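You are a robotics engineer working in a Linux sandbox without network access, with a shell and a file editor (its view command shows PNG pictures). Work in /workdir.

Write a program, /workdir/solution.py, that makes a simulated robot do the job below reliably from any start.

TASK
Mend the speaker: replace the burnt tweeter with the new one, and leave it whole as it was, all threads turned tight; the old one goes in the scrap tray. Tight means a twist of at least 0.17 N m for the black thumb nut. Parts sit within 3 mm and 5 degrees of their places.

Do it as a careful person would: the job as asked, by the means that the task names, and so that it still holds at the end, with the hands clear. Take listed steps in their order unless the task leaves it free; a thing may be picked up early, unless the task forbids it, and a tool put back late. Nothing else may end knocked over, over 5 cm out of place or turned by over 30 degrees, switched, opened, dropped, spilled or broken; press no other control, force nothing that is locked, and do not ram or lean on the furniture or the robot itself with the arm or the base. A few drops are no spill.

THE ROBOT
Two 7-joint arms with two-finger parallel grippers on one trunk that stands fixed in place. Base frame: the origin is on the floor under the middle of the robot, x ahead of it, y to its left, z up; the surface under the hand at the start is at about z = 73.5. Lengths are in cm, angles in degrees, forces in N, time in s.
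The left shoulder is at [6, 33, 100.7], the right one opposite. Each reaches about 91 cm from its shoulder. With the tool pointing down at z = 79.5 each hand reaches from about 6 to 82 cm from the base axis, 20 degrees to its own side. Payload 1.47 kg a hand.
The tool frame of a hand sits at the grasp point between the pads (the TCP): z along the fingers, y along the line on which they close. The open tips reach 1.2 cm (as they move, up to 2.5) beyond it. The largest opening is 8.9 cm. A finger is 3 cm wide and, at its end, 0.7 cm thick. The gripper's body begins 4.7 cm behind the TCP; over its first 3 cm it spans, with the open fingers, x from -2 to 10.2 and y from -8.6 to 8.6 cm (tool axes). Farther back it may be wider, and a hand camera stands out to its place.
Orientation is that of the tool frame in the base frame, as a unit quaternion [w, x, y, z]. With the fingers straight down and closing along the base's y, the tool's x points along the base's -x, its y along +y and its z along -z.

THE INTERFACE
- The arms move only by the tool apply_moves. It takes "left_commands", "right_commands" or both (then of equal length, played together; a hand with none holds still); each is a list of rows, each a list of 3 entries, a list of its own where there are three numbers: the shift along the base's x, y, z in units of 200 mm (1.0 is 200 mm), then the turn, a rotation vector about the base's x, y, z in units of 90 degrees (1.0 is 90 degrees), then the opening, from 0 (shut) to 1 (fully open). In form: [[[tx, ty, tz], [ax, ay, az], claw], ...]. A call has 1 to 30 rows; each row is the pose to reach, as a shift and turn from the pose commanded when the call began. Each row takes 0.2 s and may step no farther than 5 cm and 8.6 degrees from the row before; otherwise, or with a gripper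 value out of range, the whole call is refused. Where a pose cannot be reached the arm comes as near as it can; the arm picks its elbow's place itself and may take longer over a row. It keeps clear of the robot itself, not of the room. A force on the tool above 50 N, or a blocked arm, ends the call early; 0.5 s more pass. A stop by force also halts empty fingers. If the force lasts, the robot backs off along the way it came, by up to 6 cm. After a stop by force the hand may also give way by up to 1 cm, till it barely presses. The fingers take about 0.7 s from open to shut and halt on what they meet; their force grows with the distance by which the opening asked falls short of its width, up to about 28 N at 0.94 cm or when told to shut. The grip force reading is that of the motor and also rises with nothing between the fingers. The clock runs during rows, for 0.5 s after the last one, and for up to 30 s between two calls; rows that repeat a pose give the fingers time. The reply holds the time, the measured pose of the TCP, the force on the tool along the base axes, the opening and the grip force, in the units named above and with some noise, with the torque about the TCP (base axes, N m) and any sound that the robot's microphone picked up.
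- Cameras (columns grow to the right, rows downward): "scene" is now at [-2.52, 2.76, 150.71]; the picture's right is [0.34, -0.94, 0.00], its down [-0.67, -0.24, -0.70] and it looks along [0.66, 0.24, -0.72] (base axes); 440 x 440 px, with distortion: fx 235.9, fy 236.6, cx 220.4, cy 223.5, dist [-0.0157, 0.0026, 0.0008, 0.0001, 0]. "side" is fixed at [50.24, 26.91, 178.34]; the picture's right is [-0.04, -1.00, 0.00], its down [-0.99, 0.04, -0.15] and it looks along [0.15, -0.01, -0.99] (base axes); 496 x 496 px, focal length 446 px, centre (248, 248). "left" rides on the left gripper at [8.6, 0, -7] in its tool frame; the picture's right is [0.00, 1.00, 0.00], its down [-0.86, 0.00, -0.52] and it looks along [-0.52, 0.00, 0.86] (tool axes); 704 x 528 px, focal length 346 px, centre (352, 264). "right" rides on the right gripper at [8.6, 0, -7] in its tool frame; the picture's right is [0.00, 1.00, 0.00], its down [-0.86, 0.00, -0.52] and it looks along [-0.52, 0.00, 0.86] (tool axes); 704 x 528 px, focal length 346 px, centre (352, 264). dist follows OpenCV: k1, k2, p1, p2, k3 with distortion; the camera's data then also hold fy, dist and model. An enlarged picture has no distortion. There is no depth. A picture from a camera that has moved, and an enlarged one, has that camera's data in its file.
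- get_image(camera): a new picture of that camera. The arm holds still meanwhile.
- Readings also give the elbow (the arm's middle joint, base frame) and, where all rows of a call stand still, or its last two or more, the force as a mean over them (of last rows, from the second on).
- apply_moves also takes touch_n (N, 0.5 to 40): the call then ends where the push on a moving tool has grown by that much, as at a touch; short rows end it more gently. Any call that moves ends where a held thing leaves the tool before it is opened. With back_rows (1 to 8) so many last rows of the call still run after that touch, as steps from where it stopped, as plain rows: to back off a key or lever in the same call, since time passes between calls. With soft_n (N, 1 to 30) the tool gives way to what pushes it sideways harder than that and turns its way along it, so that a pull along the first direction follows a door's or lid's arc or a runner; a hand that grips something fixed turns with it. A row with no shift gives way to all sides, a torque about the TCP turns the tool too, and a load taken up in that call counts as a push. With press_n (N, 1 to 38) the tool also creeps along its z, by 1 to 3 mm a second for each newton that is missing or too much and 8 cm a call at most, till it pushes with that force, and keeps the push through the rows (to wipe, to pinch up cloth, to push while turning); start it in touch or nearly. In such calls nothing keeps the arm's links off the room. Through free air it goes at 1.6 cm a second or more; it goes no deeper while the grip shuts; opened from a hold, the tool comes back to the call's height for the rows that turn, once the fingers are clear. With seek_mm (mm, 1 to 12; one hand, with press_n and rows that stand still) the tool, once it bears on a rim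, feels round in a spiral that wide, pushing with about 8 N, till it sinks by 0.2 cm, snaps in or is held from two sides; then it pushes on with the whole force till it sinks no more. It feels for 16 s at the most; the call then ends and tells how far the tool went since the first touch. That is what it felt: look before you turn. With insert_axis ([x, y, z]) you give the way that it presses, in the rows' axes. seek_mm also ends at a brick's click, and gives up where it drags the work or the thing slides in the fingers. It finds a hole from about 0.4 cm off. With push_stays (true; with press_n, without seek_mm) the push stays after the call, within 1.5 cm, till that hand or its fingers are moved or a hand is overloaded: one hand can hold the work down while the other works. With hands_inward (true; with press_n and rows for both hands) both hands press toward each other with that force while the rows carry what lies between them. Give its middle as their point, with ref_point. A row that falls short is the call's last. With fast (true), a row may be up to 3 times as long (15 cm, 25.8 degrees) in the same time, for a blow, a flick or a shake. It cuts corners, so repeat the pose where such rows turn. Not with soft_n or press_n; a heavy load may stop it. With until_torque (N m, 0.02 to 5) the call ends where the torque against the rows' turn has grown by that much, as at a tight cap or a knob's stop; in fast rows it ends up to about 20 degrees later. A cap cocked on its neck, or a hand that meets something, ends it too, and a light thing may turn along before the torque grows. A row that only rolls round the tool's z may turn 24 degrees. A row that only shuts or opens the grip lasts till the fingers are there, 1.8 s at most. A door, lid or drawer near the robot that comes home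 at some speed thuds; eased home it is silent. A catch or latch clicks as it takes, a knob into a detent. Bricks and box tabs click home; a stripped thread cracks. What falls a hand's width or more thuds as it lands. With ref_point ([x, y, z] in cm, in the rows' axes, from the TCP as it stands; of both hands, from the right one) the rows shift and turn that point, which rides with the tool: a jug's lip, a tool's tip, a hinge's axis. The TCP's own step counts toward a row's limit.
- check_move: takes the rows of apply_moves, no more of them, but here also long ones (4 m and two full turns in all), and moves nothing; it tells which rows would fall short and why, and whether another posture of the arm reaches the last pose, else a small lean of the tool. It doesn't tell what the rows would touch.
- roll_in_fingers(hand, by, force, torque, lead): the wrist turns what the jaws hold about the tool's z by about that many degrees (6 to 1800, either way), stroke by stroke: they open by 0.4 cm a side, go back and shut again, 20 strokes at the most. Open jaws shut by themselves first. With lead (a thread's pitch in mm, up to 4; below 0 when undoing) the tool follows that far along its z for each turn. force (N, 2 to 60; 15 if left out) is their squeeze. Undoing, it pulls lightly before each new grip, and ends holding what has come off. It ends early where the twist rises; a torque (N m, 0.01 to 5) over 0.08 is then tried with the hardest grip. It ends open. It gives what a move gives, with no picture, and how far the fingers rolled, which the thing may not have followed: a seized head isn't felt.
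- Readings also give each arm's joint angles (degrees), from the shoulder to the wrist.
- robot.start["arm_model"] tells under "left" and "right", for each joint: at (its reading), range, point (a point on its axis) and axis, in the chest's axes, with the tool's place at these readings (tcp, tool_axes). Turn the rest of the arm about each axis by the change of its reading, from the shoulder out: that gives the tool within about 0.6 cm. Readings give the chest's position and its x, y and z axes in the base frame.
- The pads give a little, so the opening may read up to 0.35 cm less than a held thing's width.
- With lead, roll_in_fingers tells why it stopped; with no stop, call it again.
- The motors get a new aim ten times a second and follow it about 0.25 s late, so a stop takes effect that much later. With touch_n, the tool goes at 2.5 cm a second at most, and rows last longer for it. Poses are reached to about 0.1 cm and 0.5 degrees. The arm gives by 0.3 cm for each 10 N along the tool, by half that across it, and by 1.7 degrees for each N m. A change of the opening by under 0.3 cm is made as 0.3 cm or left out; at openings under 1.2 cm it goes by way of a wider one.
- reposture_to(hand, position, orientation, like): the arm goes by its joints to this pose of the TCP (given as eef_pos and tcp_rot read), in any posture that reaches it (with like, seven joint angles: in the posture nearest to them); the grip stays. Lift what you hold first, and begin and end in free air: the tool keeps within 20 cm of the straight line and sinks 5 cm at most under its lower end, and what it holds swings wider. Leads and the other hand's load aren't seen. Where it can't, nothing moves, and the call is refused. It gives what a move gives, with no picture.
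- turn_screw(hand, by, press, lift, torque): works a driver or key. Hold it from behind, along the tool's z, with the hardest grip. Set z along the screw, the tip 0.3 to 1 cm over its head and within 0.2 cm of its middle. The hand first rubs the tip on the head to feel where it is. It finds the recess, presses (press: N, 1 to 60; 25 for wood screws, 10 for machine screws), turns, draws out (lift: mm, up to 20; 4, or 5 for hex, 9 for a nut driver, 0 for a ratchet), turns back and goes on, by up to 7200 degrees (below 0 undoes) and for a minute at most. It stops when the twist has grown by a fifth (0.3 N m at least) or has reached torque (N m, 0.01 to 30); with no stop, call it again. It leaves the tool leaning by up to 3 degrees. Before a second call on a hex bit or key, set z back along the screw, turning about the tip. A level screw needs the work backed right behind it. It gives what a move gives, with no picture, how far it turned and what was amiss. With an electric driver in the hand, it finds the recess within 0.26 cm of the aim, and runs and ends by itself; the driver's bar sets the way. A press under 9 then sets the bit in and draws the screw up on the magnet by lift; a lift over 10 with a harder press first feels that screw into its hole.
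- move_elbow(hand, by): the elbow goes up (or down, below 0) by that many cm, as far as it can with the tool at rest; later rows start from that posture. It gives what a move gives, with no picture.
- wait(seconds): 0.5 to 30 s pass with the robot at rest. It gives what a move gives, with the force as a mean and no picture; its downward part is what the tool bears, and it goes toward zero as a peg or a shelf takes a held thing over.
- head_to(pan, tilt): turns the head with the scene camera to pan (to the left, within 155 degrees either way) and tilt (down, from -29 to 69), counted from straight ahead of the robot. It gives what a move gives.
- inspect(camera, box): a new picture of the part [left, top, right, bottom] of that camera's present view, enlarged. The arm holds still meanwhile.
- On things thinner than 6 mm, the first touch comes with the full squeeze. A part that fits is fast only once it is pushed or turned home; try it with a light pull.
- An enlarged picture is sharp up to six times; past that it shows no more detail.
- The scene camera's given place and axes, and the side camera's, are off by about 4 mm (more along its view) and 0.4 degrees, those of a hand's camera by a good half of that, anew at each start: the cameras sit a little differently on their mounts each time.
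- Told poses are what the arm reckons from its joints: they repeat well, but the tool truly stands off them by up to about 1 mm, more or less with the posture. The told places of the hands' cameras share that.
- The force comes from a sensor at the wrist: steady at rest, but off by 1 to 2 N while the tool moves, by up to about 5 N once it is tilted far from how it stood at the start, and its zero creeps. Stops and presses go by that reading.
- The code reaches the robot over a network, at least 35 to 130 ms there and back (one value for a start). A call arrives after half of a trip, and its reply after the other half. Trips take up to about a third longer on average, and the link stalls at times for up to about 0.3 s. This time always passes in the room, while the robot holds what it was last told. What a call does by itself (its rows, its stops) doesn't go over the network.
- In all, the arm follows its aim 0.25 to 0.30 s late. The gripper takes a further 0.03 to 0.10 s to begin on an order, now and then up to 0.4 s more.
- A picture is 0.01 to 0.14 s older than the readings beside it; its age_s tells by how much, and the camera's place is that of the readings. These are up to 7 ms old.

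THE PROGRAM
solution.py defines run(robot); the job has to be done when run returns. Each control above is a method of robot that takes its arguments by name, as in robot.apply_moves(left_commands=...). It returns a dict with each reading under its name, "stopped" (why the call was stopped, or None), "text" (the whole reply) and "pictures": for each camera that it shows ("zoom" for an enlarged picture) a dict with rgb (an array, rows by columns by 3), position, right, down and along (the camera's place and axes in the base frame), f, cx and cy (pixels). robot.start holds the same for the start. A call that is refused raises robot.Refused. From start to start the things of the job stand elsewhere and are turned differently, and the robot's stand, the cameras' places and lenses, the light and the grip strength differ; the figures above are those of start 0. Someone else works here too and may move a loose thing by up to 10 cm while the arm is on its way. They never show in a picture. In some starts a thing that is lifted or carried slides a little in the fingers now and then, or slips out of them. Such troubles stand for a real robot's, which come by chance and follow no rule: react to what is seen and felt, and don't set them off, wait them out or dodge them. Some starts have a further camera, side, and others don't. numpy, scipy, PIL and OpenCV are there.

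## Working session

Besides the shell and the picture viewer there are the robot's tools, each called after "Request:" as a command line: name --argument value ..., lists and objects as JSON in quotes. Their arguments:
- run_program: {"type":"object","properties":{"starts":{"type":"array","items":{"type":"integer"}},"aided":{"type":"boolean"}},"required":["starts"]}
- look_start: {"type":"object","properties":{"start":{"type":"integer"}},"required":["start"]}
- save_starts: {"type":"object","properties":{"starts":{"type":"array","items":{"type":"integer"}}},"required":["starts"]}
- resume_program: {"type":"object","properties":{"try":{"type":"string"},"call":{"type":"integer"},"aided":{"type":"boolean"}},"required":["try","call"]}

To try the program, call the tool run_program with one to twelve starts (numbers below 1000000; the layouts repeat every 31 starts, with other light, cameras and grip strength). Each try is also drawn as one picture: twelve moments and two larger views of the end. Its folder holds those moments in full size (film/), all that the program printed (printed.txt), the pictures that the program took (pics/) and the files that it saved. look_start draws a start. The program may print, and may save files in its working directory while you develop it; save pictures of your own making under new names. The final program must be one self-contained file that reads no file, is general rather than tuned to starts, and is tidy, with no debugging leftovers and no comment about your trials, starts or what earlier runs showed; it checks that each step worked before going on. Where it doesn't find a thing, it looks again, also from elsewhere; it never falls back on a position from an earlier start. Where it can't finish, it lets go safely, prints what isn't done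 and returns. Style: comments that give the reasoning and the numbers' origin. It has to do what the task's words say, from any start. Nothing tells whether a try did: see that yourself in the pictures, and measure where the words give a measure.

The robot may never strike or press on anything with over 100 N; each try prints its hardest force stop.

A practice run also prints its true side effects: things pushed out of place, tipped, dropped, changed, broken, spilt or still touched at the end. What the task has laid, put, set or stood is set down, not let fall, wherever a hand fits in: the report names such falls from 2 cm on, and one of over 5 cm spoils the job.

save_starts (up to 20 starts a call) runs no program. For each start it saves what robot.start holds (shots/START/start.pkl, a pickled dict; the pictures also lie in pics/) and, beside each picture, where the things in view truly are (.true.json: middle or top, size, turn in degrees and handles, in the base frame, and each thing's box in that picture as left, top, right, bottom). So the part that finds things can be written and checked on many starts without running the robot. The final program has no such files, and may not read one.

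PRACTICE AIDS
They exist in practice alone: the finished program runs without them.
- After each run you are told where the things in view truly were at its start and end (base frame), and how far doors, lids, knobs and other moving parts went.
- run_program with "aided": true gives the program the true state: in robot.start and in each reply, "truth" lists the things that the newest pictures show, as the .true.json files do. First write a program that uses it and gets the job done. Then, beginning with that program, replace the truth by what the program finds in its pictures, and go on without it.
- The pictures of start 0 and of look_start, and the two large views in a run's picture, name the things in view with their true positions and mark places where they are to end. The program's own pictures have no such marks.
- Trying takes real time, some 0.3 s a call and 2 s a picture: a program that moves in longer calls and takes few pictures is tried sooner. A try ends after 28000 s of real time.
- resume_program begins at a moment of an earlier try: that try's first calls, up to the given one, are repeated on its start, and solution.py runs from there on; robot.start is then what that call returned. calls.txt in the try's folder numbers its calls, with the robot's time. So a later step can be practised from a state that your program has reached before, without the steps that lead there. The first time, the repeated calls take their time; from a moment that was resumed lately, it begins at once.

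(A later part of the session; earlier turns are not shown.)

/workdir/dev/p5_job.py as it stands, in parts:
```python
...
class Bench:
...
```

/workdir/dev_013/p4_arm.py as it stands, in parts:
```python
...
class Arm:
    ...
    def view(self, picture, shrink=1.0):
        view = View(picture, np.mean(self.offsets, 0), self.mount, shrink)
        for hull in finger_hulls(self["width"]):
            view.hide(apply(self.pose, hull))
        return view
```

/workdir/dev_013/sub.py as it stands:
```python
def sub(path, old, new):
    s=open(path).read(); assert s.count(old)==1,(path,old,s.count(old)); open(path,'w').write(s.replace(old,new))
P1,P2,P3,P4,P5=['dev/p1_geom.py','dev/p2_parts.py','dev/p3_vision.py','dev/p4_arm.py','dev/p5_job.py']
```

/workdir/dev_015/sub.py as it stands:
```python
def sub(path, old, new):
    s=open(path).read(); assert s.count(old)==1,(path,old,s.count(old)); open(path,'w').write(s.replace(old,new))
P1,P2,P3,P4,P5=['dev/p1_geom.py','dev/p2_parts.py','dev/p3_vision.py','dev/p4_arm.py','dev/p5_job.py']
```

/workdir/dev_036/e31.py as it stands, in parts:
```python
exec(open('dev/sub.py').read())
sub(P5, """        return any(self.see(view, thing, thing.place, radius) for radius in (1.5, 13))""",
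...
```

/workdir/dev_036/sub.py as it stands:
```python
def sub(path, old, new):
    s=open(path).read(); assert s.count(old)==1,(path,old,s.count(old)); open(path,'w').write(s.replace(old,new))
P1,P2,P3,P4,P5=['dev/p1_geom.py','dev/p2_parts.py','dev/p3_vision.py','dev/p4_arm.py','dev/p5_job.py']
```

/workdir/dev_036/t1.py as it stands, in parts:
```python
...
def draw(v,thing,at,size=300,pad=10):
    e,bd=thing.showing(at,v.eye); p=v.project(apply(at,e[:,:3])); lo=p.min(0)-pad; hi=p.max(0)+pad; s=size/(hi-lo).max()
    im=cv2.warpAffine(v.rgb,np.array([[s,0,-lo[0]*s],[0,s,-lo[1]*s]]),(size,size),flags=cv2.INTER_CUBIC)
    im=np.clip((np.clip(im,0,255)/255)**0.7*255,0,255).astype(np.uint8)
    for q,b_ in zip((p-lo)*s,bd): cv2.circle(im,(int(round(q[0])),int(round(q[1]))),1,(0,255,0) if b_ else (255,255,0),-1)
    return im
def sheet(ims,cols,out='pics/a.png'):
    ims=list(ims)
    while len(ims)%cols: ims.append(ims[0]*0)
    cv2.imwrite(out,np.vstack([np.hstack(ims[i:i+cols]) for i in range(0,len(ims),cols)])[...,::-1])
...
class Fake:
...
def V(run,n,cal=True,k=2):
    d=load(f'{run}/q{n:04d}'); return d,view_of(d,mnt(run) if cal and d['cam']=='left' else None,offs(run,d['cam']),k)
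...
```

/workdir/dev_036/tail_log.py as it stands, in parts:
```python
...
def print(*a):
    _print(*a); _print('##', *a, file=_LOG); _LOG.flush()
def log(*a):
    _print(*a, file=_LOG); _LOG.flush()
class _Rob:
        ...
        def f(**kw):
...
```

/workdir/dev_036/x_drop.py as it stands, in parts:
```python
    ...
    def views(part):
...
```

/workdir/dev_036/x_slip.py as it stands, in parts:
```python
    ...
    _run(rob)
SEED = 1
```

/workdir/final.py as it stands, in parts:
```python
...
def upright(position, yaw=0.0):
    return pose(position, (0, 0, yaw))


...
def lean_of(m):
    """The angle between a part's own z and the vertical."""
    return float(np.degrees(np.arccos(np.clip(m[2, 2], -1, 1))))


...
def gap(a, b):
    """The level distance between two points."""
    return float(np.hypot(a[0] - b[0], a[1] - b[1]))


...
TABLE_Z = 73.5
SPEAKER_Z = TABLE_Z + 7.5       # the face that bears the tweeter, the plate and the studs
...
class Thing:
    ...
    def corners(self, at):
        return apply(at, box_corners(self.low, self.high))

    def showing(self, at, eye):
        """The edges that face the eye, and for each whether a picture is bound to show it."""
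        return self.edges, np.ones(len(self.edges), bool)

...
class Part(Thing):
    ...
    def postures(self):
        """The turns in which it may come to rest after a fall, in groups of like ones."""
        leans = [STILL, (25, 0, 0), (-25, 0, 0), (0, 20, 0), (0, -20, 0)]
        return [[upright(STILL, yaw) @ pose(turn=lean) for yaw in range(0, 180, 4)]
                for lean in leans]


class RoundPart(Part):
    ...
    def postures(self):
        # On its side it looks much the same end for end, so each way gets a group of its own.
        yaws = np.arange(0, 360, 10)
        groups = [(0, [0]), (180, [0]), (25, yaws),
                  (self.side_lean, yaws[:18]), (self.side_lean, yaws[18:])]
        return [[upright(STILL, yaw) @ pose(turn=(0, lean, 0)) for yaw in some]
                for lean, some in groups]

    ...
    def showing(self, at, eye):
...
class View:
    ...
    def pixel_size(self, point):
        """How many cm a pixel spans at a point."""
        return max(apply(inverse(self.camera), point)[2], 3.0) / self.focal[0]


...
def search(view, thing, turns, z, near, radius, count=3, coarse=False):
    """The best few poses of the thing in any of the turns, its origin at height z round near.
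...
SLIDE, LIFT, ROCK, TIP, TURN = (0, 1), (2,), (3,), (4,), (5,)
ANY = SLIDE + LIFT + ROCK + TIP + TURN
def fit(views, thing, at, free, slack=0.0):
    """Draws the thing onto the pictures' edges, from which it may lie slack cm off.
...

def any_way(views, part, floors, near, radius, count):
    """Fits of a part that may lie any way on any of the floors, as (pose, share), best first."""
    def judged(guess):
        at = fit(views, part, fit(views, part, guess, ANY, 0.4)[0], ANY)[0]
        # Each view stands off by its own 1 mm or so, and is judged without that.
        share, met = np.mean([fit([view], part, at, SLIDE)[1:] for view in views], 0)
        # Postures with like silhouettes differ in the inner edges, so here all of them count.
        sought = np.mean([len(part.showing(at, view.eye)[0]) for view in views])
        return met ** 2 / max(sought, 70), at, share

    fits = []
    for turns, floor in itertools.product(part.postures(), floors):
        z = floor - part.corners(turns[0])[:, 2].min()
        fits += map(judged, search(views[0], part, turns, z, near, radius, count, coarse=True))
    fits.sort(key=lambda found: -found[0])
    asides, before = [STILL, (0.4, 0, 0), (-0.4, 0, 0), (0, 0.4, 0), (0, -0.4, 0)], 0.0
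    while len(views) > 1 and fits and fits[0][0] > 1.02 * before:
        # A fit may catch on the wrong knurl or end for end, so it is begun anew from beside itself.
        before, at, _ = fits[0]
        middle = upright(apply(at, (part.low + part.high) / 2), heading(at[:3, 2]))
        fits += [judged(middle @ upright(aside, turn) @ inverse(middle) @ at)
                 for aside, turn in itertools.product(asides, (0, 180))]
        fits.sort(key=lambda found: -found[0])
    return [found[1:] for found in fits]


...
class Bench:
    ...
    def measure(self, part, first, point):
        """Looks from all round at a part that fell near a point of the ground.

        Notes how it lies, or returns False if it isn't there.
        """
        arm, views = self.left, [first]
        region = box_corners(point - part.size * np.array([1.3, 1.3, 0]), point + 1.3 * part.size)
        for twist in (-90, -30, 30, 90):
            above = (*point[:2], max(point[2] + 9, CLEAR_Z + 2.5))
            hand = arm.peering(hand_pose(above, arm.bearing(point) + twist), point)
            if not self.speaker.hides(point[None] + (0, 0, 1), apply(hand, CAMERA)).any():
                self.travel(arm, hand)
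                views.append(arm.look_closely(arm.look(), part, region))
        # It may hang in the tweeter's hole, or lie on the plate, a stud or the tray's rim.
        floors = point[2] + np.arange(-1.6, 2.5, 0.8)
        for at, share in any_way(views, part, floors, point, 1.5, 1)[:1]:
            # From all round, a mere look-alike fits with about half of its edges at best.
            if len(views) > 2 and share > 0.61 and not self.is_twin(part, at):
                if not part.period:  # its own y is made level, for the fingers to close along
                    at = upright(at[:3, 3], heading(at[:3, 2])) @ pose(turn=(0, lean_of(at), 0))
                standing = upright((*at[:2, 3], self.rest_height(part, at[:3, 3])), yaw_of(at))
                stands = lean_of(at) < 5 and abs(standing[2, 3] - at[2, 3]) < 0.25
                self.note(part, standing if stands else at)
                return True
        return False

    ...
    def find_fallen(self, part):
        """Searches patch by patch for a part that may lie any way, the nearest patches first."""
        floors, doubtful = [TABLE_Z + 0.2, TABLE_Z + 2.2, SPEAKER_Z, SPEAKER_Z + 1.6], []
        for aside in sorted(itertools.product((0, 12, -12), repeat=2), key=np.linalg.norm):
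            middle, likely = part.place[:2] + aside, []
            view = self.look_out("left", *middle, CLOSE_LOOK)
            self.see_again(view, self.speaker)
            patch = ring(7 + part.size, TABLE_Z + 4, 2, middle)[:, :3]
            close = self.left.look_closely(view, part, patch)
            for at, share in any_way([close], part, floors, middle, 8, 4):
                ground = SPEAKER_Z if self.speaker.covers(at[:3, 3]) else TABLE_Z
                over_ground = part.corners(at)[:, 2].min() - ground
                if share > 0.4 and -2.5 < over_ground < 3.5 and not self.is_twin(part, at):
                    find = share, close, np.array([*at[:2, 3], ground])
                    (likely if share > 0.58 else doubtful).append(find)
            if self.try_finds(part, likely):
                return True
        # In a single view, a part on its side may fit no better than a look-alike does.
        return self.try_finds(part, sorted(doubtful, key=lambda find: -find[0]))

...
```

Request:
run_program --starts '[304,318,321,303]' --aided true

```text
start 304: the program ran to its end; ended at 547 s after 244 calls; force stops 0; side effects: none; picture: runs/042_start304/film.png
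truly, at the start (base frame, cm): cherry wall speaker middle [71.5, 11.5, 78.3], turned -88.0 degrees; new tweeter middle [80.0, -11.8, 75.1], turned 39.0 degrees; aluminium face plate middle [71.3, 18.3, 81.7], turned -88.0 degrees; black thumb nut middle [66.8, 18.1, 83.1], turned -88.0 degrees; black thumb nut middle [75.8, 18.4, 83.1], turned -88.0 degrees; burnt tweeter middle [71.3, 18.3, 80.8], turned -88.0 degrees; scrap top [66.0, 39.5, 73.9], turned -90.0 degrees; scrap tray middle [66.0, 39.5, 74.7], turned -90.0 degrees
truly, at the end (base frame, cm): cherry wall speaker middle [71.5, 11.5, 78.3], turned -88.0 degrees; new tweeter middle [57.1, -8.5, 75.1], turned -171.0 degrees; aluminium face plate middle [71.3, 18.3, 81.7], turned -88.0 degrees; black thumb nut middle [66.8, 18.1, 83.1], turned -88.0 degrees; black thumb nut middle [75.8, 18.4, 83.1], turned -88.0 degrees; burnt tweeter middle [71.3, 18.3, 80.8], turned -88.0 degrees; scrap top [66.0, 39.5, 73.9], turned -90.0 degrees
SLIP right 75.7187528110508
Trouble: the new tweeter is nowhere to be seen.
True

start 318: the program ran to its end; ended at 331 s after 145 calls; force stops 0; side effects: none; picture: runs/042_start318/film.png
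truly, at the start (base frame, cm): cherry wall speaker middle [70.2, 15.0, 78.3], turned -144.0 degrees; new tweeter middle [73.7, -14.8, 75.1], turned 12.0 degrees; aluminium face plate middle [75.7, 19.0, 81.7], turned -144.0 degrees; black thumb nut middle [73.1, 22.6, 83.1], turned -144.0 degrees; black thumb nut middle [78.3, 15.3, 83.1], turned -144.0 degrees; burnt tweeter middle [75.7, 19.0, 80.8], turned -144.0 degrees; scrap top [66.0, 44.5, 73.9], turned -90.0 degrees
truly, at the end (base frame, cm): cherry wall speaker middle [70.2, 15.0, 78.3], turned -144.0 degrees; new tweeter middle [57.0, -7.5, 75.1], turned 47.0 degrees; aluminium face plate middle [75.7, 19.0, 81.7], turned -144.0 degrees; black thumb nut middle [73.1, 22.6, 83.1], turned -144.0 degrees; black thumb nut middle [78.3, 15.3, 83.1], turned -144.0 degrees; burnt tweeter middle [75.7, 19.0, 80.8], turned -144.0 degrees; scrap top [66.0, 44.5, 73.9], turned -90.0 degrees
SLIP right 75.1829942154231
True

start 321: the program ran to its end; ended at 395 s after 177 calls; force stops 0; side effects: none; picture: runs/042_start321/film.png
truly, at the start (base frame, cm): cherry wall speaker middle [71.6, 18.5, 78.3], turned -46.0 degrees; new tweeter middle [78.8, -3.6, 75.1], turned 167.0 degrees; aluminium face plate middle [66.9, 23.4, 81.7], turned -46.0 degrees; black thumb nut middle [63.7, 20.2, 83.1], turned -46.0 degrees; black thumb nut middle [70.2, 26.5, 83.1], turned -46.0 degrees; burnt tweeter middle [66.9, 23.4, 80.8], turned -46.0 degrees; scrap top [71.0, 44.5, 73.9], turned -90.0 degrees; scrap tray middle [71.0, 44.5, 74.7], turned -90.0 degrees
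truly, at the end (base frame, cm): cherry wall speaker middle [71.6, 18.5, 78.3], turned -46.0 degrees; new tweeter middle [62.1, -1.6, 75.1], turned 146.0 degrees; aluminium face plate middle [66.9, 23.4, 81.7], turned -46.0 degrees; black thumb nut middle [63.7, 20.2, 83.1], turned -46.0 degrees; black thumb nut middle [70.2, 26.5, 83.1], turned -46.0 degrees; burnt tweeter middle [66.9, 23.4, 80.8], turned -46.0 degrees; scrap top [71.0, 44.5, 73.9], turned -90.0 degrees
SLIP left 76.90846377606341
True

start 303: the program ran to its end; ended at 191 s after 102 calls; force stops 0; side effects: none; picture: runs/042_start303/film.png
truly, at the start (base frame, cm): cherry wall speaker middle [68.9, 5.5, 78.3], turned -98.0 degrees; new tweeter middle [72.7, -13.5, 75.1], turned -158.0 degrees; aluminium face plate middle [69.9, 12.2, 81.7], turned -98.0 degrees; black thumb nut middle [65.4, 12.8, 83.1], turned -98.0 degrees; black thumb nut middle [74.3, 11.6, 83.1], turned -98.0 degrees; burnt tweeter middle [69.9, 12.2, 80.8], turned -98.0 degrees; scrap top [66.0, 39.5, 73.9], turned -90.0 degrees
truly, at the end (base frame, cm): cherry wall speaker middle [68.9, 5.5, 78.3], turned -98.0 degrees; new tweeter middle [54.9, -12.0, 75.1], turned 14.0 degrees; aluminium face plate middle [69.9, 12.2, 81.7], turned -98.0 degrees; black thumb nut middle [65.4, 12.8, 83.1], turned -98.0 degrees; black thumb nut middle [74.3, 11.6, 83.1], turned -98.0 degrees; burnt tweeter middle [69.9, 12.2, 80.8], turned -98.0 degrees; scrap top [66.0, 39.5, 73.9], turned -90.0 degrees
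SLIP right 75.06871919783758
True
```

```bash
cd /workdir && for s in 304 318 321 303; do echo == $s; grep "^    measure \|Trouble\|release" runs/042_start$s/log.txt | cut -c1-125; done; grep "any_way\|see new" runs/042_start304/log.txt | head -24 | cut -c1-150
```

```text
== 304
    measure new tweeter False [ 81.61 -11.25  84.85] 75.7 TRUE [([82.8, -4.7, 75.6], 168.0, 68)]
    measure new tweeter False [ 81.61 -11.25  84.85] 75.7 TRUE [([82.8, -4.7, 75.6], 168.0, 68)]
    measure new tweeter False [ 81.61 -11.25  84.85] 75.7 TRUE [([82.8, -4.7, 75.6], 168.0, 68)]
    measure new tweeter False [ 81.61 -11.25  84.85] 75.7 TRUE [([82.8, -4.7, 75.6], 168.0, 68)]
## Trouble: the new tweeter is nowhere to be seen.
    measure new tweeter True [82.8  -4.72 75.62] 67.0 TRUE [([82.8, -4.7, 75.6], 168.0, 68)]
185 t430.7 set_claw<release<set_down<set_aside<fetch r [64.12, -17.16, 77.16] f15.1 l60.1 F [0.1, 0.9, -0.2] T -0.11 w 6.4 g 
    measure new tweeter True [ 66.44 -17.68  75.58] 66.5 TRUE [([66.4, -17.6, 75.5], 153.0, 67)]
220 t508.1 set_claw<release<set_down<set_aside<fetch r [55.38, -9.05, 76.94] f25.5 l54.5 F [0.0, 0.5, -0.4] T -0.06 w 6.35 g 
240 t540.9 set_claw<release<set_down<set_aside l [57.05, -8.56, 77.86] f-39.4 l0.3 F [0.3, 0.1, -0.2] T 0.03 w 6.4 g 0.1
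== 318
    measure new tweeter True [ 83.72 -12.88  74.48] 178.9 TRUE [([83.7, -12.8, 74.6], -76.0, 180)]
75 t163.9 set_claw<release<set_down<set_aside<fetch r [59.12, -12.16, 76.23] f21.6 l60.1 F [-0.6, 0.5, 1.8] T -0.09 w 6.36 g 
    measure new tweeter True [ 61.61 -11.01  74.53] 177.9 TRUE [([61.6, -11.0, 74.6], -58.0, 180)]
109 t249.5 set_claw<release<set_down<set_aside<fetch l [59.72, -10.87, 76.77] f-39.0 l59.7 F [-0.7, 0.2, -1.6] T 0.03 w 6.41 
    measure new tweeter True [57.1  -7.65 75.3 ] 0.0 TRUE [([57.1, -7.6, 75.1], 49.0, 0)]
141 t325.4 set_claw<release<set_down<set_aside l [57.01, -7.53, 77.81] f-38.5 l0.1 F [0.0, -0.8, -0.4] T 0.01 w 6.41 g 0.0
== 321
    measure new tweeter True [87.36 -9.47 74.42] 179.0 TRUE [([87.3, -9.6, 74.6], -40.0, 180)]
80 t174.0 set_claw<release<set_down<set_aside<fetch r [68.5, -17.39, 75.95] f13.8 l60.1 F [3.2, -0.3, 1.1] T 0.14 w 6.39 g 0.
    measure new tweeter True [ 70.52 -16.13  74.49] 178.8 TRUE [([70.5, -16.3, 74.6], -15.0, 180)]
115 t268.3 set_claw<release<set_down<set_aside<fetch r [69.02, -16.94, 76.46] f13.9 l60.2 F [3.3, -0.4, 1.5] T 0.15 w 6.37 g 
    measure new tweeter True [ 65.54 -18.05  75.3 ] 0.0 TRUE [([65.5, -18.2, 75.1], 134.0, 0)]
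153 t356.2 set_claw<release<set_down<set_aside<fetch r [62.02, -1.71, 77.91] f28.7 l0.2 F [-0.2, -0.1, 0.4] T 0.0 w 6.37 g 0.
173 t388.6 set_claw<release<set_down<set_aside l [62.08, -1.5, 77.92] f-31.5 l0.3 F [-0.3, -0.1, -0.1] T 0.01 w 6.39 g 0.2
== 303
    measure new tweeter True [ 75.6  -12.37  75.3 ] 0.0 TRUE [([75.5, -12.3, 75.1], 63.0, 0)]
78 t155.6 set_claw<release<set_down<set_aside<fetch r [54.58, -12.07, 77.9] f23.3 l10.0 F [0.0, -0.2, 0.3] T 0.01 w 6.37 g 0.
98 t185.3 set_claw<release<set_down<set_aside l [55.02, -12.07, 77.89] f-42.7 l0.2 F [0.3, 0.0, 0.3] T 0.02 w 6.4 g 0.0
    see new tweeter 42 False [0.45, 0.45, 0.45, 0.44]  TRUE [([80.0, -11.8, 75.1], 39.0, 0)]
    see new tweeter 42 False []  TRUE [([80.0, -11.8, 75.1], 39.0, 0)]
    see new tweeter 41.6 False [0.46, 0.45, 0.45, 0.44]  TRUE [([80.0, -11.8, 75.1], 39.0, 0)]
    see new tweeter 33.6 False []  TRUE [([80.0, -11.8, 75.1], 39.0, 0)]
    see new tweeter 32.0 True [ 80.14 -11.88  75.3 ] 0.0 [0.92, 0.9, 0.9, 0.89]  TRUE [([80.0, -11.8, 75.1], 39.0, 0)]
    see new tweeter 1.5 True [ 79.97 -11.91  75.3 ] 0.0 [0.98, 0.98, 0.98, 0.97]  TRUE [([80.0, -11.8, 75.1], 39.0, 0)]
    see new tweeter 1.5 True [ 79.96 -11.92  75.3 ] 0.0 [0.92, 0.91, 0.84, 0.84]  TRUE [([80.0, -11.8, 75.1], 39.0, 0)]
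    any_way 1 [([86.4, -15.6, 78.4], 69, 0.45), ([84.1, -14.4, 85.9], 71, 0.44), ([82.0, -6.3, 74.6], 22, 0.39), ([86.0, -16.0, 79.6], 69, 0.4)]
    any_way 1 [([82.5, -4.9, 75.3], 66, 0.41), ([82.5, -5.0, 76.0], 35, 0.4), ([82.5, -4.8, 76.5], 31, 0.39), ([82.2, -4.8, 76.7], 67, 0.37)]
    any_way 1 [([86.2, -17.8, 77.2], 69, 0.42), ([85.6, -23.2, 78.5], 69, 0.41), ([85.5, -27.9, 78.6], 69, 0.39), ([85.4, -29.9, 79.0], 66, 0.34)]
    any_way 1 [([86.0, -13.5, 85.0], 77, 0.31), ([85.8, -11.0, 86.1], 76, 0.22)]
    any_way 1 [([66.5, -3.5, 77.6], 62, 0.34), ([71.7, -5.3, 85.2], 74, 0.34), ([76.1, -3.1, 75.1], 68, 0.35), ([74.0, -3.4, 79.0], 70, 0.32)]
    any_way 1 [([85.7, -1.7, 84.5], 15, 0.23), ([85.7, -1.4, 84.6], 32, 0.2), ([85.6, -2.2, 83.8], 66, 0.19), ([85.5, -0.7, 86.5], 26, 0.18)]
    any_way 1 [([86.9, -28.4, 77.0], 74, 0.45), ([86.4, -21.4, 78.6], 74, 0.45), ([87.1, -29.9, 76.2], 74, 0.39), ([85.7, -27.0, 80.6], 69, 0.34)]
    any_way 1 [([70.5, -1.7, 81.5], 69, 0.4), ([67.1, -0.6, 85.4], 70, 0.35), ([73.7, -1.0, 79.5], 69, 0.36), ([72.3, -0.3, 86.1], 73, 0.3)]
    any_way 1 []
    any_way 5 [([87.0, -28.0, 76.3], 67, 0.18), ([86.8, -28.1, 76.4], 64, 0.18), ([87.4, -27.1, 75.4], 67, 0.17), ([87.1, -28.5, 76.1], 70, 0.18)]
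    any_way 5 [([87.8, -15.6, 73.9], 68, 0.34), ([87.9, -15.2, 73.6], 69, 0.33), ([87.9, -16.0, 73.4], 69, 0.33), ([87.8, -14.8, 73.8], 68, 0.32)]
    any_way 3 [([75.9, -1.3, 75.1], 72, 0.33), ([75.9, -1.3, 75.2], 72, 0.33), ([75.9, -1.3, 75.1], 71, 0.32), ([76.0, -1.6, 75.0], 75, 0.3)]
    any_way 5 [([86.6, -20.5, 77.5], 70, 0.29), ([86.7, -20.9, 77.3], 70, 0.27), ([86.7, -20.5, 77.5], 70, 0.27), ([86.7, -20.9, 77.4], 70, 0.27)]
    see new tweeter 25.6 False [0.4, 0.39, 0.39, 0.37]  TRUE [([82.8, -4.7, 75.6], 168.0, 68)]
    see new tweeter 25.6 False [0.47, 0.44, 0.44, 0.41]  TRUE [([82.8, -4.7, 75.6], 168.0, 68)]
    see new tweeter 25.6 False [0.41, 0.36, 0.34, 0.32]  TRUE [([82.8, -4.7, 75.6], 168.0, 68)]
    see new tweeter 41.6 False [0.44, 0.44, 0.35]  TRUE [([82.8, -4.7, 75.6], 168.0, 68)]
```

```bash
cd /workdir && cat > dev/t45.py <<'EOF'
exec(open('dev/t1.py').read())
import re, os
from multiprocessing import Pool
KEY={'face plate': 'aluminium face plate', 'near nut': 'black thumb nut', 'far nut': 'black thumb nut'}
def cases(pats):
    out=[]
    for run in sorted(r[5:] for p in pats for r in glob.glob('runs/'+p)):
        pend=[]; sp=None; hand=None
        for l in open(f'runs/{run}/log.txt'):
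            if 'see speaker' in l and 'True' in l.split('TRUE')[0]:
                m=re.search(r'True \[(.*?)\] (\S+)',l); sp=upright([float(x) for x in m[1].split()],float(m[2]))
            if 'inspect look_closely<find_fallen' in l: pend.append((int(l.split()[0]),sp))
            m=re.search(r'    measure (.*?) (True|False) \[(.*?)\] (\S+) TRUE',l)
            if m and m[2]=='True':
                p=np.array([float(x) for x in m[3].split()])
                out+=[(run,n,s,m[1],p,float(m[4])) for n,s in pend[:9] if 50<float(m[4])<110]; pend=[]
    return out
def setup(c):
    run,n,sp,name,p,lean=c
    d,v0=V(run,n-1); b=Bench(Fake(d['last'])); b.speaker.at=sp; part=[t for t in b.parts if t.name==name][0]
    _,v=V(run,n,k=1); mid=np.array(v.camera[:3,3]); ax=v.camera[:3,2]; mid=mid+ax*(TABLE_Z+4-mid[2])/ax[2]
    k=np.clip(v0.pixel_size(mid)/min(part.size/40,0.05),1,4); v=V(run,n,k=k)[1]
    return b,part,v,mid
FL=[TABLE_Z + 0.2, TABLE_Z + 2.2, SPEAKER_Z, SPEAKER_Z + 1.6]
def one(c):
    b,part,v,mid=setup(c); p=c[4]
    if np.abs(mid[:2]-p[:2]).max()>8.3: return None
    t0=time.time(); r=any_way([v],part,FL,mid,8,4); t=time.time()-t0
    near=[(i,at,s) for i,(at,s) in enumerate(r) if gap(at[:3,3],p)<1.5]; far=[s for at,s in r if gap(at[:3,3],p)>3]
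    best=max(near,key=lambda f:f[2]) if near else None
    im=draw(v,part,best[1] if best else upright(p),200,14)
    return (c[0],c[1],c[3],np.round(p-[*mid[:2],0],1),(best[0],round(best[2],2),np.round(best[1][:3,3]-p,1),round(lean_of(best[1]))) if best else None,'false',round(max(far,default=0),2),round(t)),im
if __name__=='__main__':
    C=cases(sys.argv[1:]); ims=[]
    with Pool(2) as P:
        for r in P.imap(one,C):
            if r: print(*r[0],flush=True); ims.append(r[1])
    sheet(ims,7)
EOF
sed -n 40,60p dev/t1.py; timeout 570 python dev/t45.py '032_*' '034_*' '035_*' '036_*' '037_*' '038_*' '039_*' '04[0-2]_*'
```

```text
import functools; offs=functools.cache(offs)
def V(run,n,cal=True,k=2):
    d=load(f'{run}/q{n:04d}'); return d,view_of(d,mnt(run) if cal and d['cam']=='left' else None,offs(run,d['cam']),k)
def over(v,edges,at,gain=8):
    pts,ac,px,w,_=match_edges(v,edges,at,4.0); q=v.project(apply(at,pts)); o=((q-px)*ac).sum(1)
    im=v.rgb.astype(np.uint8).copy()
    for p,oo,ww,a in zip(q,o,w,ac):
        c=(0,255,0) if abs(oo)<1 and ww>0.5 else (255,0,255) if ww>0.5 else (255,255,0)
        cv2.circle(im,tuple(np.round(p).astype(int)),1,c,-1); cv2.line(im,tuple(np.round(p).astype(int)),tuple(np.round(p-a*oo*gain).astype(int)),c,1)
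    return im
032_start218 218 burnt tweeter [ 6.1 -2.8 76. ] (1, np.float32(0.51), array([-0.3,  0.1,  1.5]), 66) false 0.56 13
032_start218 224 burnt tweeter [ 6.1  8.1 76. ] (0, np.float32(0.7), array([ 0. ,  0.1, -0.2]), 67) false 0.59 11
032_start218 227 burnt tweeter [-6. -3. 76.] (49, np.float32(0.4), array([-0.5, -0.2, -1.5]), 168) false 0.47 13
032_start218 236 burnt tweeter [-5.9  8.1 76. ] (47, np.float32(0.34), array([ 0.3, -1. ,  0.6]), 170) false 0.43 11
034_start0 186 burnt tweeter [ 4.6  0.8 76. ] (0, np.float32(0.77), array([-0. , -0. , -0.1]), 67) false 0.64 10
034_start0 375 far nut [ 4.8  0.3 83.7] (0, np.float32(0.9), array([-0. , -0. ,  0.1]), 90) false 0.65 7
034_start9 85 near nut [ 5.  -3.2 83.7] (1, np.float32(0.8), array([-0. ,  0. ,  0.1]), 90) false 0.42 9
035_start9 117 near nut [ 5.6 -0.9 74.6] (0, np.float32(0.91), array([-0. ,  0. ,  0.3]), 91) false 0.7 13
036_start301 235 new tweeter [ 5.  -8.2 75.6] (2, np.float32(0.31), array([0.1, 0.4, 2.1]), 64) false 0.46 3
036_start301 241 new tweeter [ 4.7  2.8 75.6] (0, np.float32(0.76), array([-0. ,  0.1, -0.3]), 66) false 0.43 6
037_start9 38 new tweeter [ 2.8 -3.7 75.6] (0, np.float32(0.5), array([-0.2, -0.4,  3.4]), 71) false 0.34 7
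038_start303 53 new tweeter [ 3.9 -2.9 75.7] (0, np.float32(0.54), array([-0.2, -0.5,  3.2]), 71) false 0.41 7
038_start303 62 new tweeter [-7.5 -2.6 75.7] (1, np.float32(0.47), array([-0.4, -1. , -2.2]), 24) false 0.49 5
039_start304 54 new tweeter [ 6.7  3.4 75.6] (0, np.float32(0.59), array([-0.3,  0.2, -0.7]), 73) false 0.37 6
039_start304 57 new tweeter [ 6.8 -7.8 75.6] (1, np.float32(0.37), array([-0.4, -0.1,  1. ]), 20) false 0.42 6
039_start304 93 new tweeter [ 5.1 -2.9 75.7] (0, np.float32(0.84), array([-0. , -0. , -0.2]), 67) false 0 5
041_start303 113 new tweeter [ 3.5 -2.3 75.6] (0, np.float32(0.53), array([0. , 0. , 2.7]), 70) false 0.33 4
041_start318 114 new tweeter [ 2.6 -3.1 75.6] (0, np.float32(0.5), array([-0. , -0.2,  1.8]), 68) false 0.38 5
042_start304 54 new tweeter [ 6.2  3.6 75.6] (0, np.float32(0.49), array([-0.6, -0.5,  2.3]), 75) false 0.37 5
042_start304 57 new tweeter [ 6.2 -7.5 75.6] (0, np.float32(0.37), array([-0.2, -0.5, -0.8]), 27) false 0.36 6
042_start304 63 new tweeter [-4.6  3.5 75.6] (7, np.float32(0.15), array([ 0.1, -0.8, -0. ]), 171) false 0.39 2
042_start304 70 new tweeter [-4.8 -7.8 75.6] (0, np.float32(0.87), array([-0. , -0.1, -0.2]), 67) false 0.36 6
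042_start304 191 new tweeter [ 5.1 -4.1 75.6] (0, np.float32(0.44), array([-0.2, -0.2,  3.4]), 70) false 0.43 4
```

```bash
cd /workdir && python - <<'EOF'
s=open('dev/t45.py').read()
s=s.replace("ax=v.camera[:3,2];","ax=v.camera[:3,:3]@np.r_[(np.array(v.rgb.shape[1::-1])/2-v.centre)/v.focal,1];")
open('dev/t45.py','w').write(s)
EOF
timeout 570 python dev/t45.py '032_*' '034_*' '035_*' '036_*' '037_*' '038_*' '039_*' '04[0-2]_*' | sed 's/np.float32//g; s/array//g'
```

```text
032_start218 218 burnt tweeter [-0.  -3.7 76. ] (0, (0.52), ([-0.3,  0. ,  1.3]), 66) false 0.49 11
034_start0 186 burnt tweeter [-1.5 -1.  76. ] (0, (0.76), ([-0. , -0. , -0.1]), 67) false 0.44 15
034_start0 375 far nut [-1.3  0.3 83.7] (0, (0.9), ([ 0. , -0. ,  0.1]), 90) false 0.61 7
034_start9 85 near nut [-0.6 -0.7 83.7] (0, (0.8), ([-0. ,  0. ,  0.1]), 90) false 0.58 9
035_start9 117 near nut [-0.6  0.  74.6] (2, (0.91), ([-0. ,  0. ,  0.3]), 91) false 0.65 16
036_start301 235 new tweeter [-0.6 -6.  75.6] (2, (0.3), ([ 0.3, -0.6, -0.5]), 69) false 0.32 3
036_start301 241 new tweeter [-0.6  6.  75.6] (0, (0.75), ([-0. ,  0.1, -0.3]), 66) false 0.45 7
037_start9 38 new tweeter [-1.6  0.8 75.6] (0, (0.77), ([-0., -0., -0.]), 67) false 0.32 8
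038_start303 53 new tweeter [-1.2  0.5 75.7] (0, (0.56), ([-0.2, -0.4,  2.3]), 70) false 0.4 6
039_start304 54 new tweeter [ 1.4  6.5 75.6] (11, (0.41), ([-0.8, -1.2, -1.5]), 171) false 0.53 7
039_start304 57 new tweeter [ 1.2 -5.5 75.6] (5, (0.42), ([-0. , -0.1, -0.7]), 173) false 0.39 6
039_start304 93 new tweeter [ 0.3  0.9 75.7] (0, (0.83), ([-0. , -0. , -0.2]), 67) false 0.38 8
041_start303 113 new tweeter [-2.7 -1.9 75.6] (0, (0.85), ([ 0. , -0. , -0.1]), 66) false 0 4
041_start318 114 new tweeter [-2.2  0.4 75.6] (0, (0.74), ([-0. ,  0. , -0.1]), 66) false 0.31 4
042_start304 54 new tweeter [ 0.8  6.7 75.6] (5, (0.43), ([-0.6, -1. ,  4. ]), 75) false 0.52 7
042_start304 57 new tweeter [ 0.6 -5.2 75.6] (0, (0.85), ([ 0. , -0. , -0.1]), 67) false 0.45 6
042_start304 191 new tweeter [ 0.4 -0.3 75.6] (0, (0.83), ([-0. , -0. , -0.2]), 66) false 0.28 5
```

View /workdir/pics/a.png

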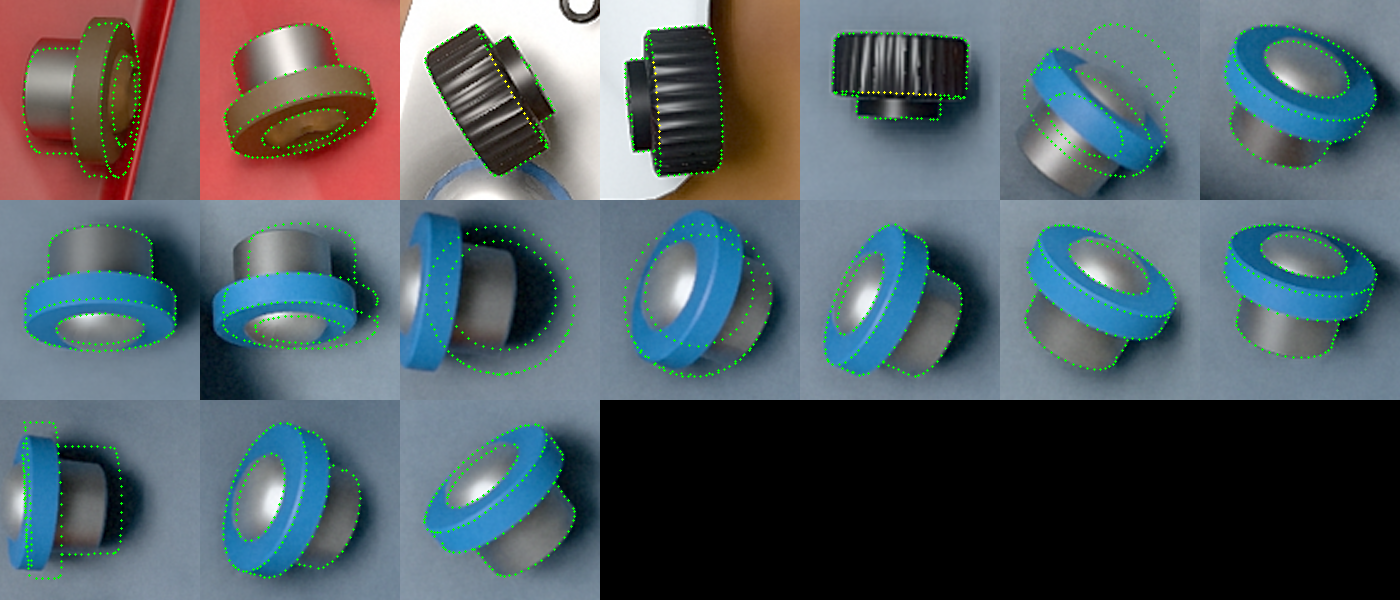

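```bash
cd /workdir && cat > dev/t46.py <<'EOF'
exec(open('dev/t45.py').read().split("def one")[0])
def judged(views,part,guess,slack=0.4):
    at = fit(views, part, fit(views, part, guess, ANY, slack)[0], ANY)[0]
    share, met = np.mean([fit([view], part, at, SLIDE)[1:] for view in views], 0)
    sought = np.mean([len(part.showing(at, view.eye)[0]) for view in views])
    return met ** 2 / max(sought, 70), at, share
def judged2(views,part,guess):
    # height held at first
    at = fit(views, part, guess, SLIDE+ROCK+TIP+TURN, 0.4)[0]
    return judged(views,part,at,0)
def one(c):
    b,part,v,mid=setup(c); p=c[4]
    if np.abs(mid[:2]-p[:2]).max()>8.3: return None
    out=[]
    def rep(fits,t0):
        fits=sorted(fits,key=lambda f:-f[0])
        near=[s for _,at,s in fits if gap(at[:3,3],p)<1.5]; far=[s for _,at,s in fits if gap(at[:3,3],p)>3]
        out.append(f"{max(near,default=0):.2f}/{max(far,default=0):.2f}/{time.time()-t0:2.0f}s")
    def seeds(coarse,count,near=mid,radius=8):
        r=[]
        for turns, floor in itertools.product(part.postures(), FL):
            z = floor - part.corners(turns[0])[:, 2].min()
            r+=search(v, part, turns, z, near, radius, count, coarse=coarse)
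        return r
    t0=time.time(); S=seeds(True,4); A=[judged([v],part,g) for g in S]; rep(A,t0)
    t0=time.time(); B=[judged2([v],part,g) for g in S]; rep(B,t0)
    t0=time.time(); S2=seeds(False,2); C=[judged([v],part,g) for g in S2]; rep(C,t0)
    t0=time.time(); D=[judged2([v],part,g) for g in S2]; rep(D,t0)
    t0=time.time(); E=[judged([v],part,g,0.15) for g in S2]; rep(E,t0)
    return c[0],c[1],c[3],*out
if __name__=='__main__':
    C=cases(sys.argv[1:])
    with Pool(2) as P:
        for r in P.imap(one,C):
            if r: print(*r,flush=True)
EOF
timeout 575 python dev/t46.py '032_*' '034_*' '035_*' '036_*' '037_*' '038_*' '039_*' '04[0-2]_*'
```

```text
032_start218 218 burnt tweeter 0.52/0.49/12s 0.50/0.50/12s 0.53/0.44/11s 0.64/0.43/ 7s 0.51/0.42/ 4s
034_start0 186 burnt tweeter 0.76/0.44/13s 0.75/0.46/13s 0.76/0.45/12s 0.77/0.45/ 7s 0.76/0.42/ 5s
034_start0 375 far nut 0.90/0.61/ 8s 0.90/0.60/ 7s 0.00/0.52/11s 0.00/0.54/ 4s 0.00/0.55/ 4s
034_start9 85 near nut 0.80/0.58/ 7s 0.80/0.51/ 6s 0.80/0.80/11s 0.81/0.66/ 4s 0.80/0.59/ 2s
035_start9 117 near nut 0.91/0.65/14s 0.90/0.70/13s 0.91/0.72/19s 0.90/0.70/ 8s 0.91/0.63/ 5s
036_start301 235 new tweeter 0.30/0.32/ 2s 0.31/0.32/ 1s 0.64/0.50/ 8s 0.65/0.51/ 3s 0.64/0.35/ 3s
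036_start301 241 new tweeter 0.75/0.45/ 7s 0.75/0.42/ 5s 0.76/0.30/11s 0.76/0.31/ 7s 0.75/0.30/ 6s
037_start9 38 new tweeter 0.77/0.32/ 8s 0.76/0.31/ 9s 0.76/0.30/11s 0.76/0.27/ 6s 0.76/0.29/ 4s
038_start303 53 new tweeter 0.56/0.40/ 9s 0.55/0.40/ 7s 0.74/0.37/12s 0.73/0.39/ 7s 0.73/0.36/ 4s
039_start304 54 new tweeter 0.41/0.53/ 8s 0.40/0.53/ 7s 0.43/0.33/12s 0.46/0.31/ 6s 0.44/0.29/ 4s
039_start304 57 new tweeter 0.42/0.39/ 6s 0.44/0.43/ 7s 0.87/0.34/10s 0.87/0.38/ 7s 0.87/0.33/ 6s
039_start304 93 new tweeter 0.83/0.38/ 7s 0.83/0.36/ 8s 0.84/0.37/12s 0.84/0.37/ 8s 0.84/0.30/ 4s
041_start303 113 new tweeter 0.85/0.00/ 3s 0.85/0.00/ 3s 0.86/0.32/11s 0.85/0.34/ 5s 0.86/0.31/ 3s
041_start318 114 new tweeter 0.74/0.31/ 4s 0.74/0.33/ 4s 0.74/0.27/ 9s 0.74/0.29/ 4s 0.74/0.28/ 3s
042_start304 54 new tweeter 0.43/0.52/ 6s 0.46/0.52/ 8s 0.43/0.36/11s 0.45/0.46/ 8s 0.41/0.37/ 6s
042_start304 57 new tweeter 0.85/0.45/ 6s 0.84/0.44/ 6s 0.87/0.38/12s 0.86/0.35/ 7s 0.87/0.36/ 5s
042_start304 191 new tweeter 0.83/0.28/ 6s 0.84/0.31/ 5s 0.83/0.00/10s 0.83/0.00/ 6s 0.83/0.00/ 4s
```

```bash
cd /workdir && python - <<'EOF'
exec(open('dev/sub.py').read())
sub(P3,'''def any_way(views, part, floors, near, radius, count):''','''def any_way(views, part, floors, near, radius):''')
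sub(P3,'''    fits = []
    for turns, floor in itertools.product(part.postures(), floors):
        z = floor - part.corners(turns[0])[:, 2].min()
        fits += map(judged, search(views[0], part, turns, z, near, radius, count, coarse=True))
''','''    # With one view to go by, a fine search makes up for a coarse one that catches on a shadow.
    fits, searches = [], [(4, True), (2, False)] if len(views) == 1 else [(1, True)]
    for turns, floor, (count, coarse) in itertools.product(part.postures(), floors, searches):
        z = floor - part.corners(turns[0])[:, 2].min()
        fits += map(judged, search(views[0], part, turns, z, near, radius, count, coarse))
''')
sub(P5,"any_way(views, part, floors, point, 1.5, 1)[:1]","any_way(views, part, floors, point, 1.5)[:1]")
sub(P5,"any_way([close], part, floors, middle, 8, 4)","any_way([close], part, floors, middle, 8)")
EOF
sed -i 's/^SEED = 1/SEED = 5/' dev/x_slip.py; ./build.sh dev/x_slip.py;  awk 'length>100 {print FILENAME": "FNR": "length}' final.py
```

```text
1749 solution.py
```

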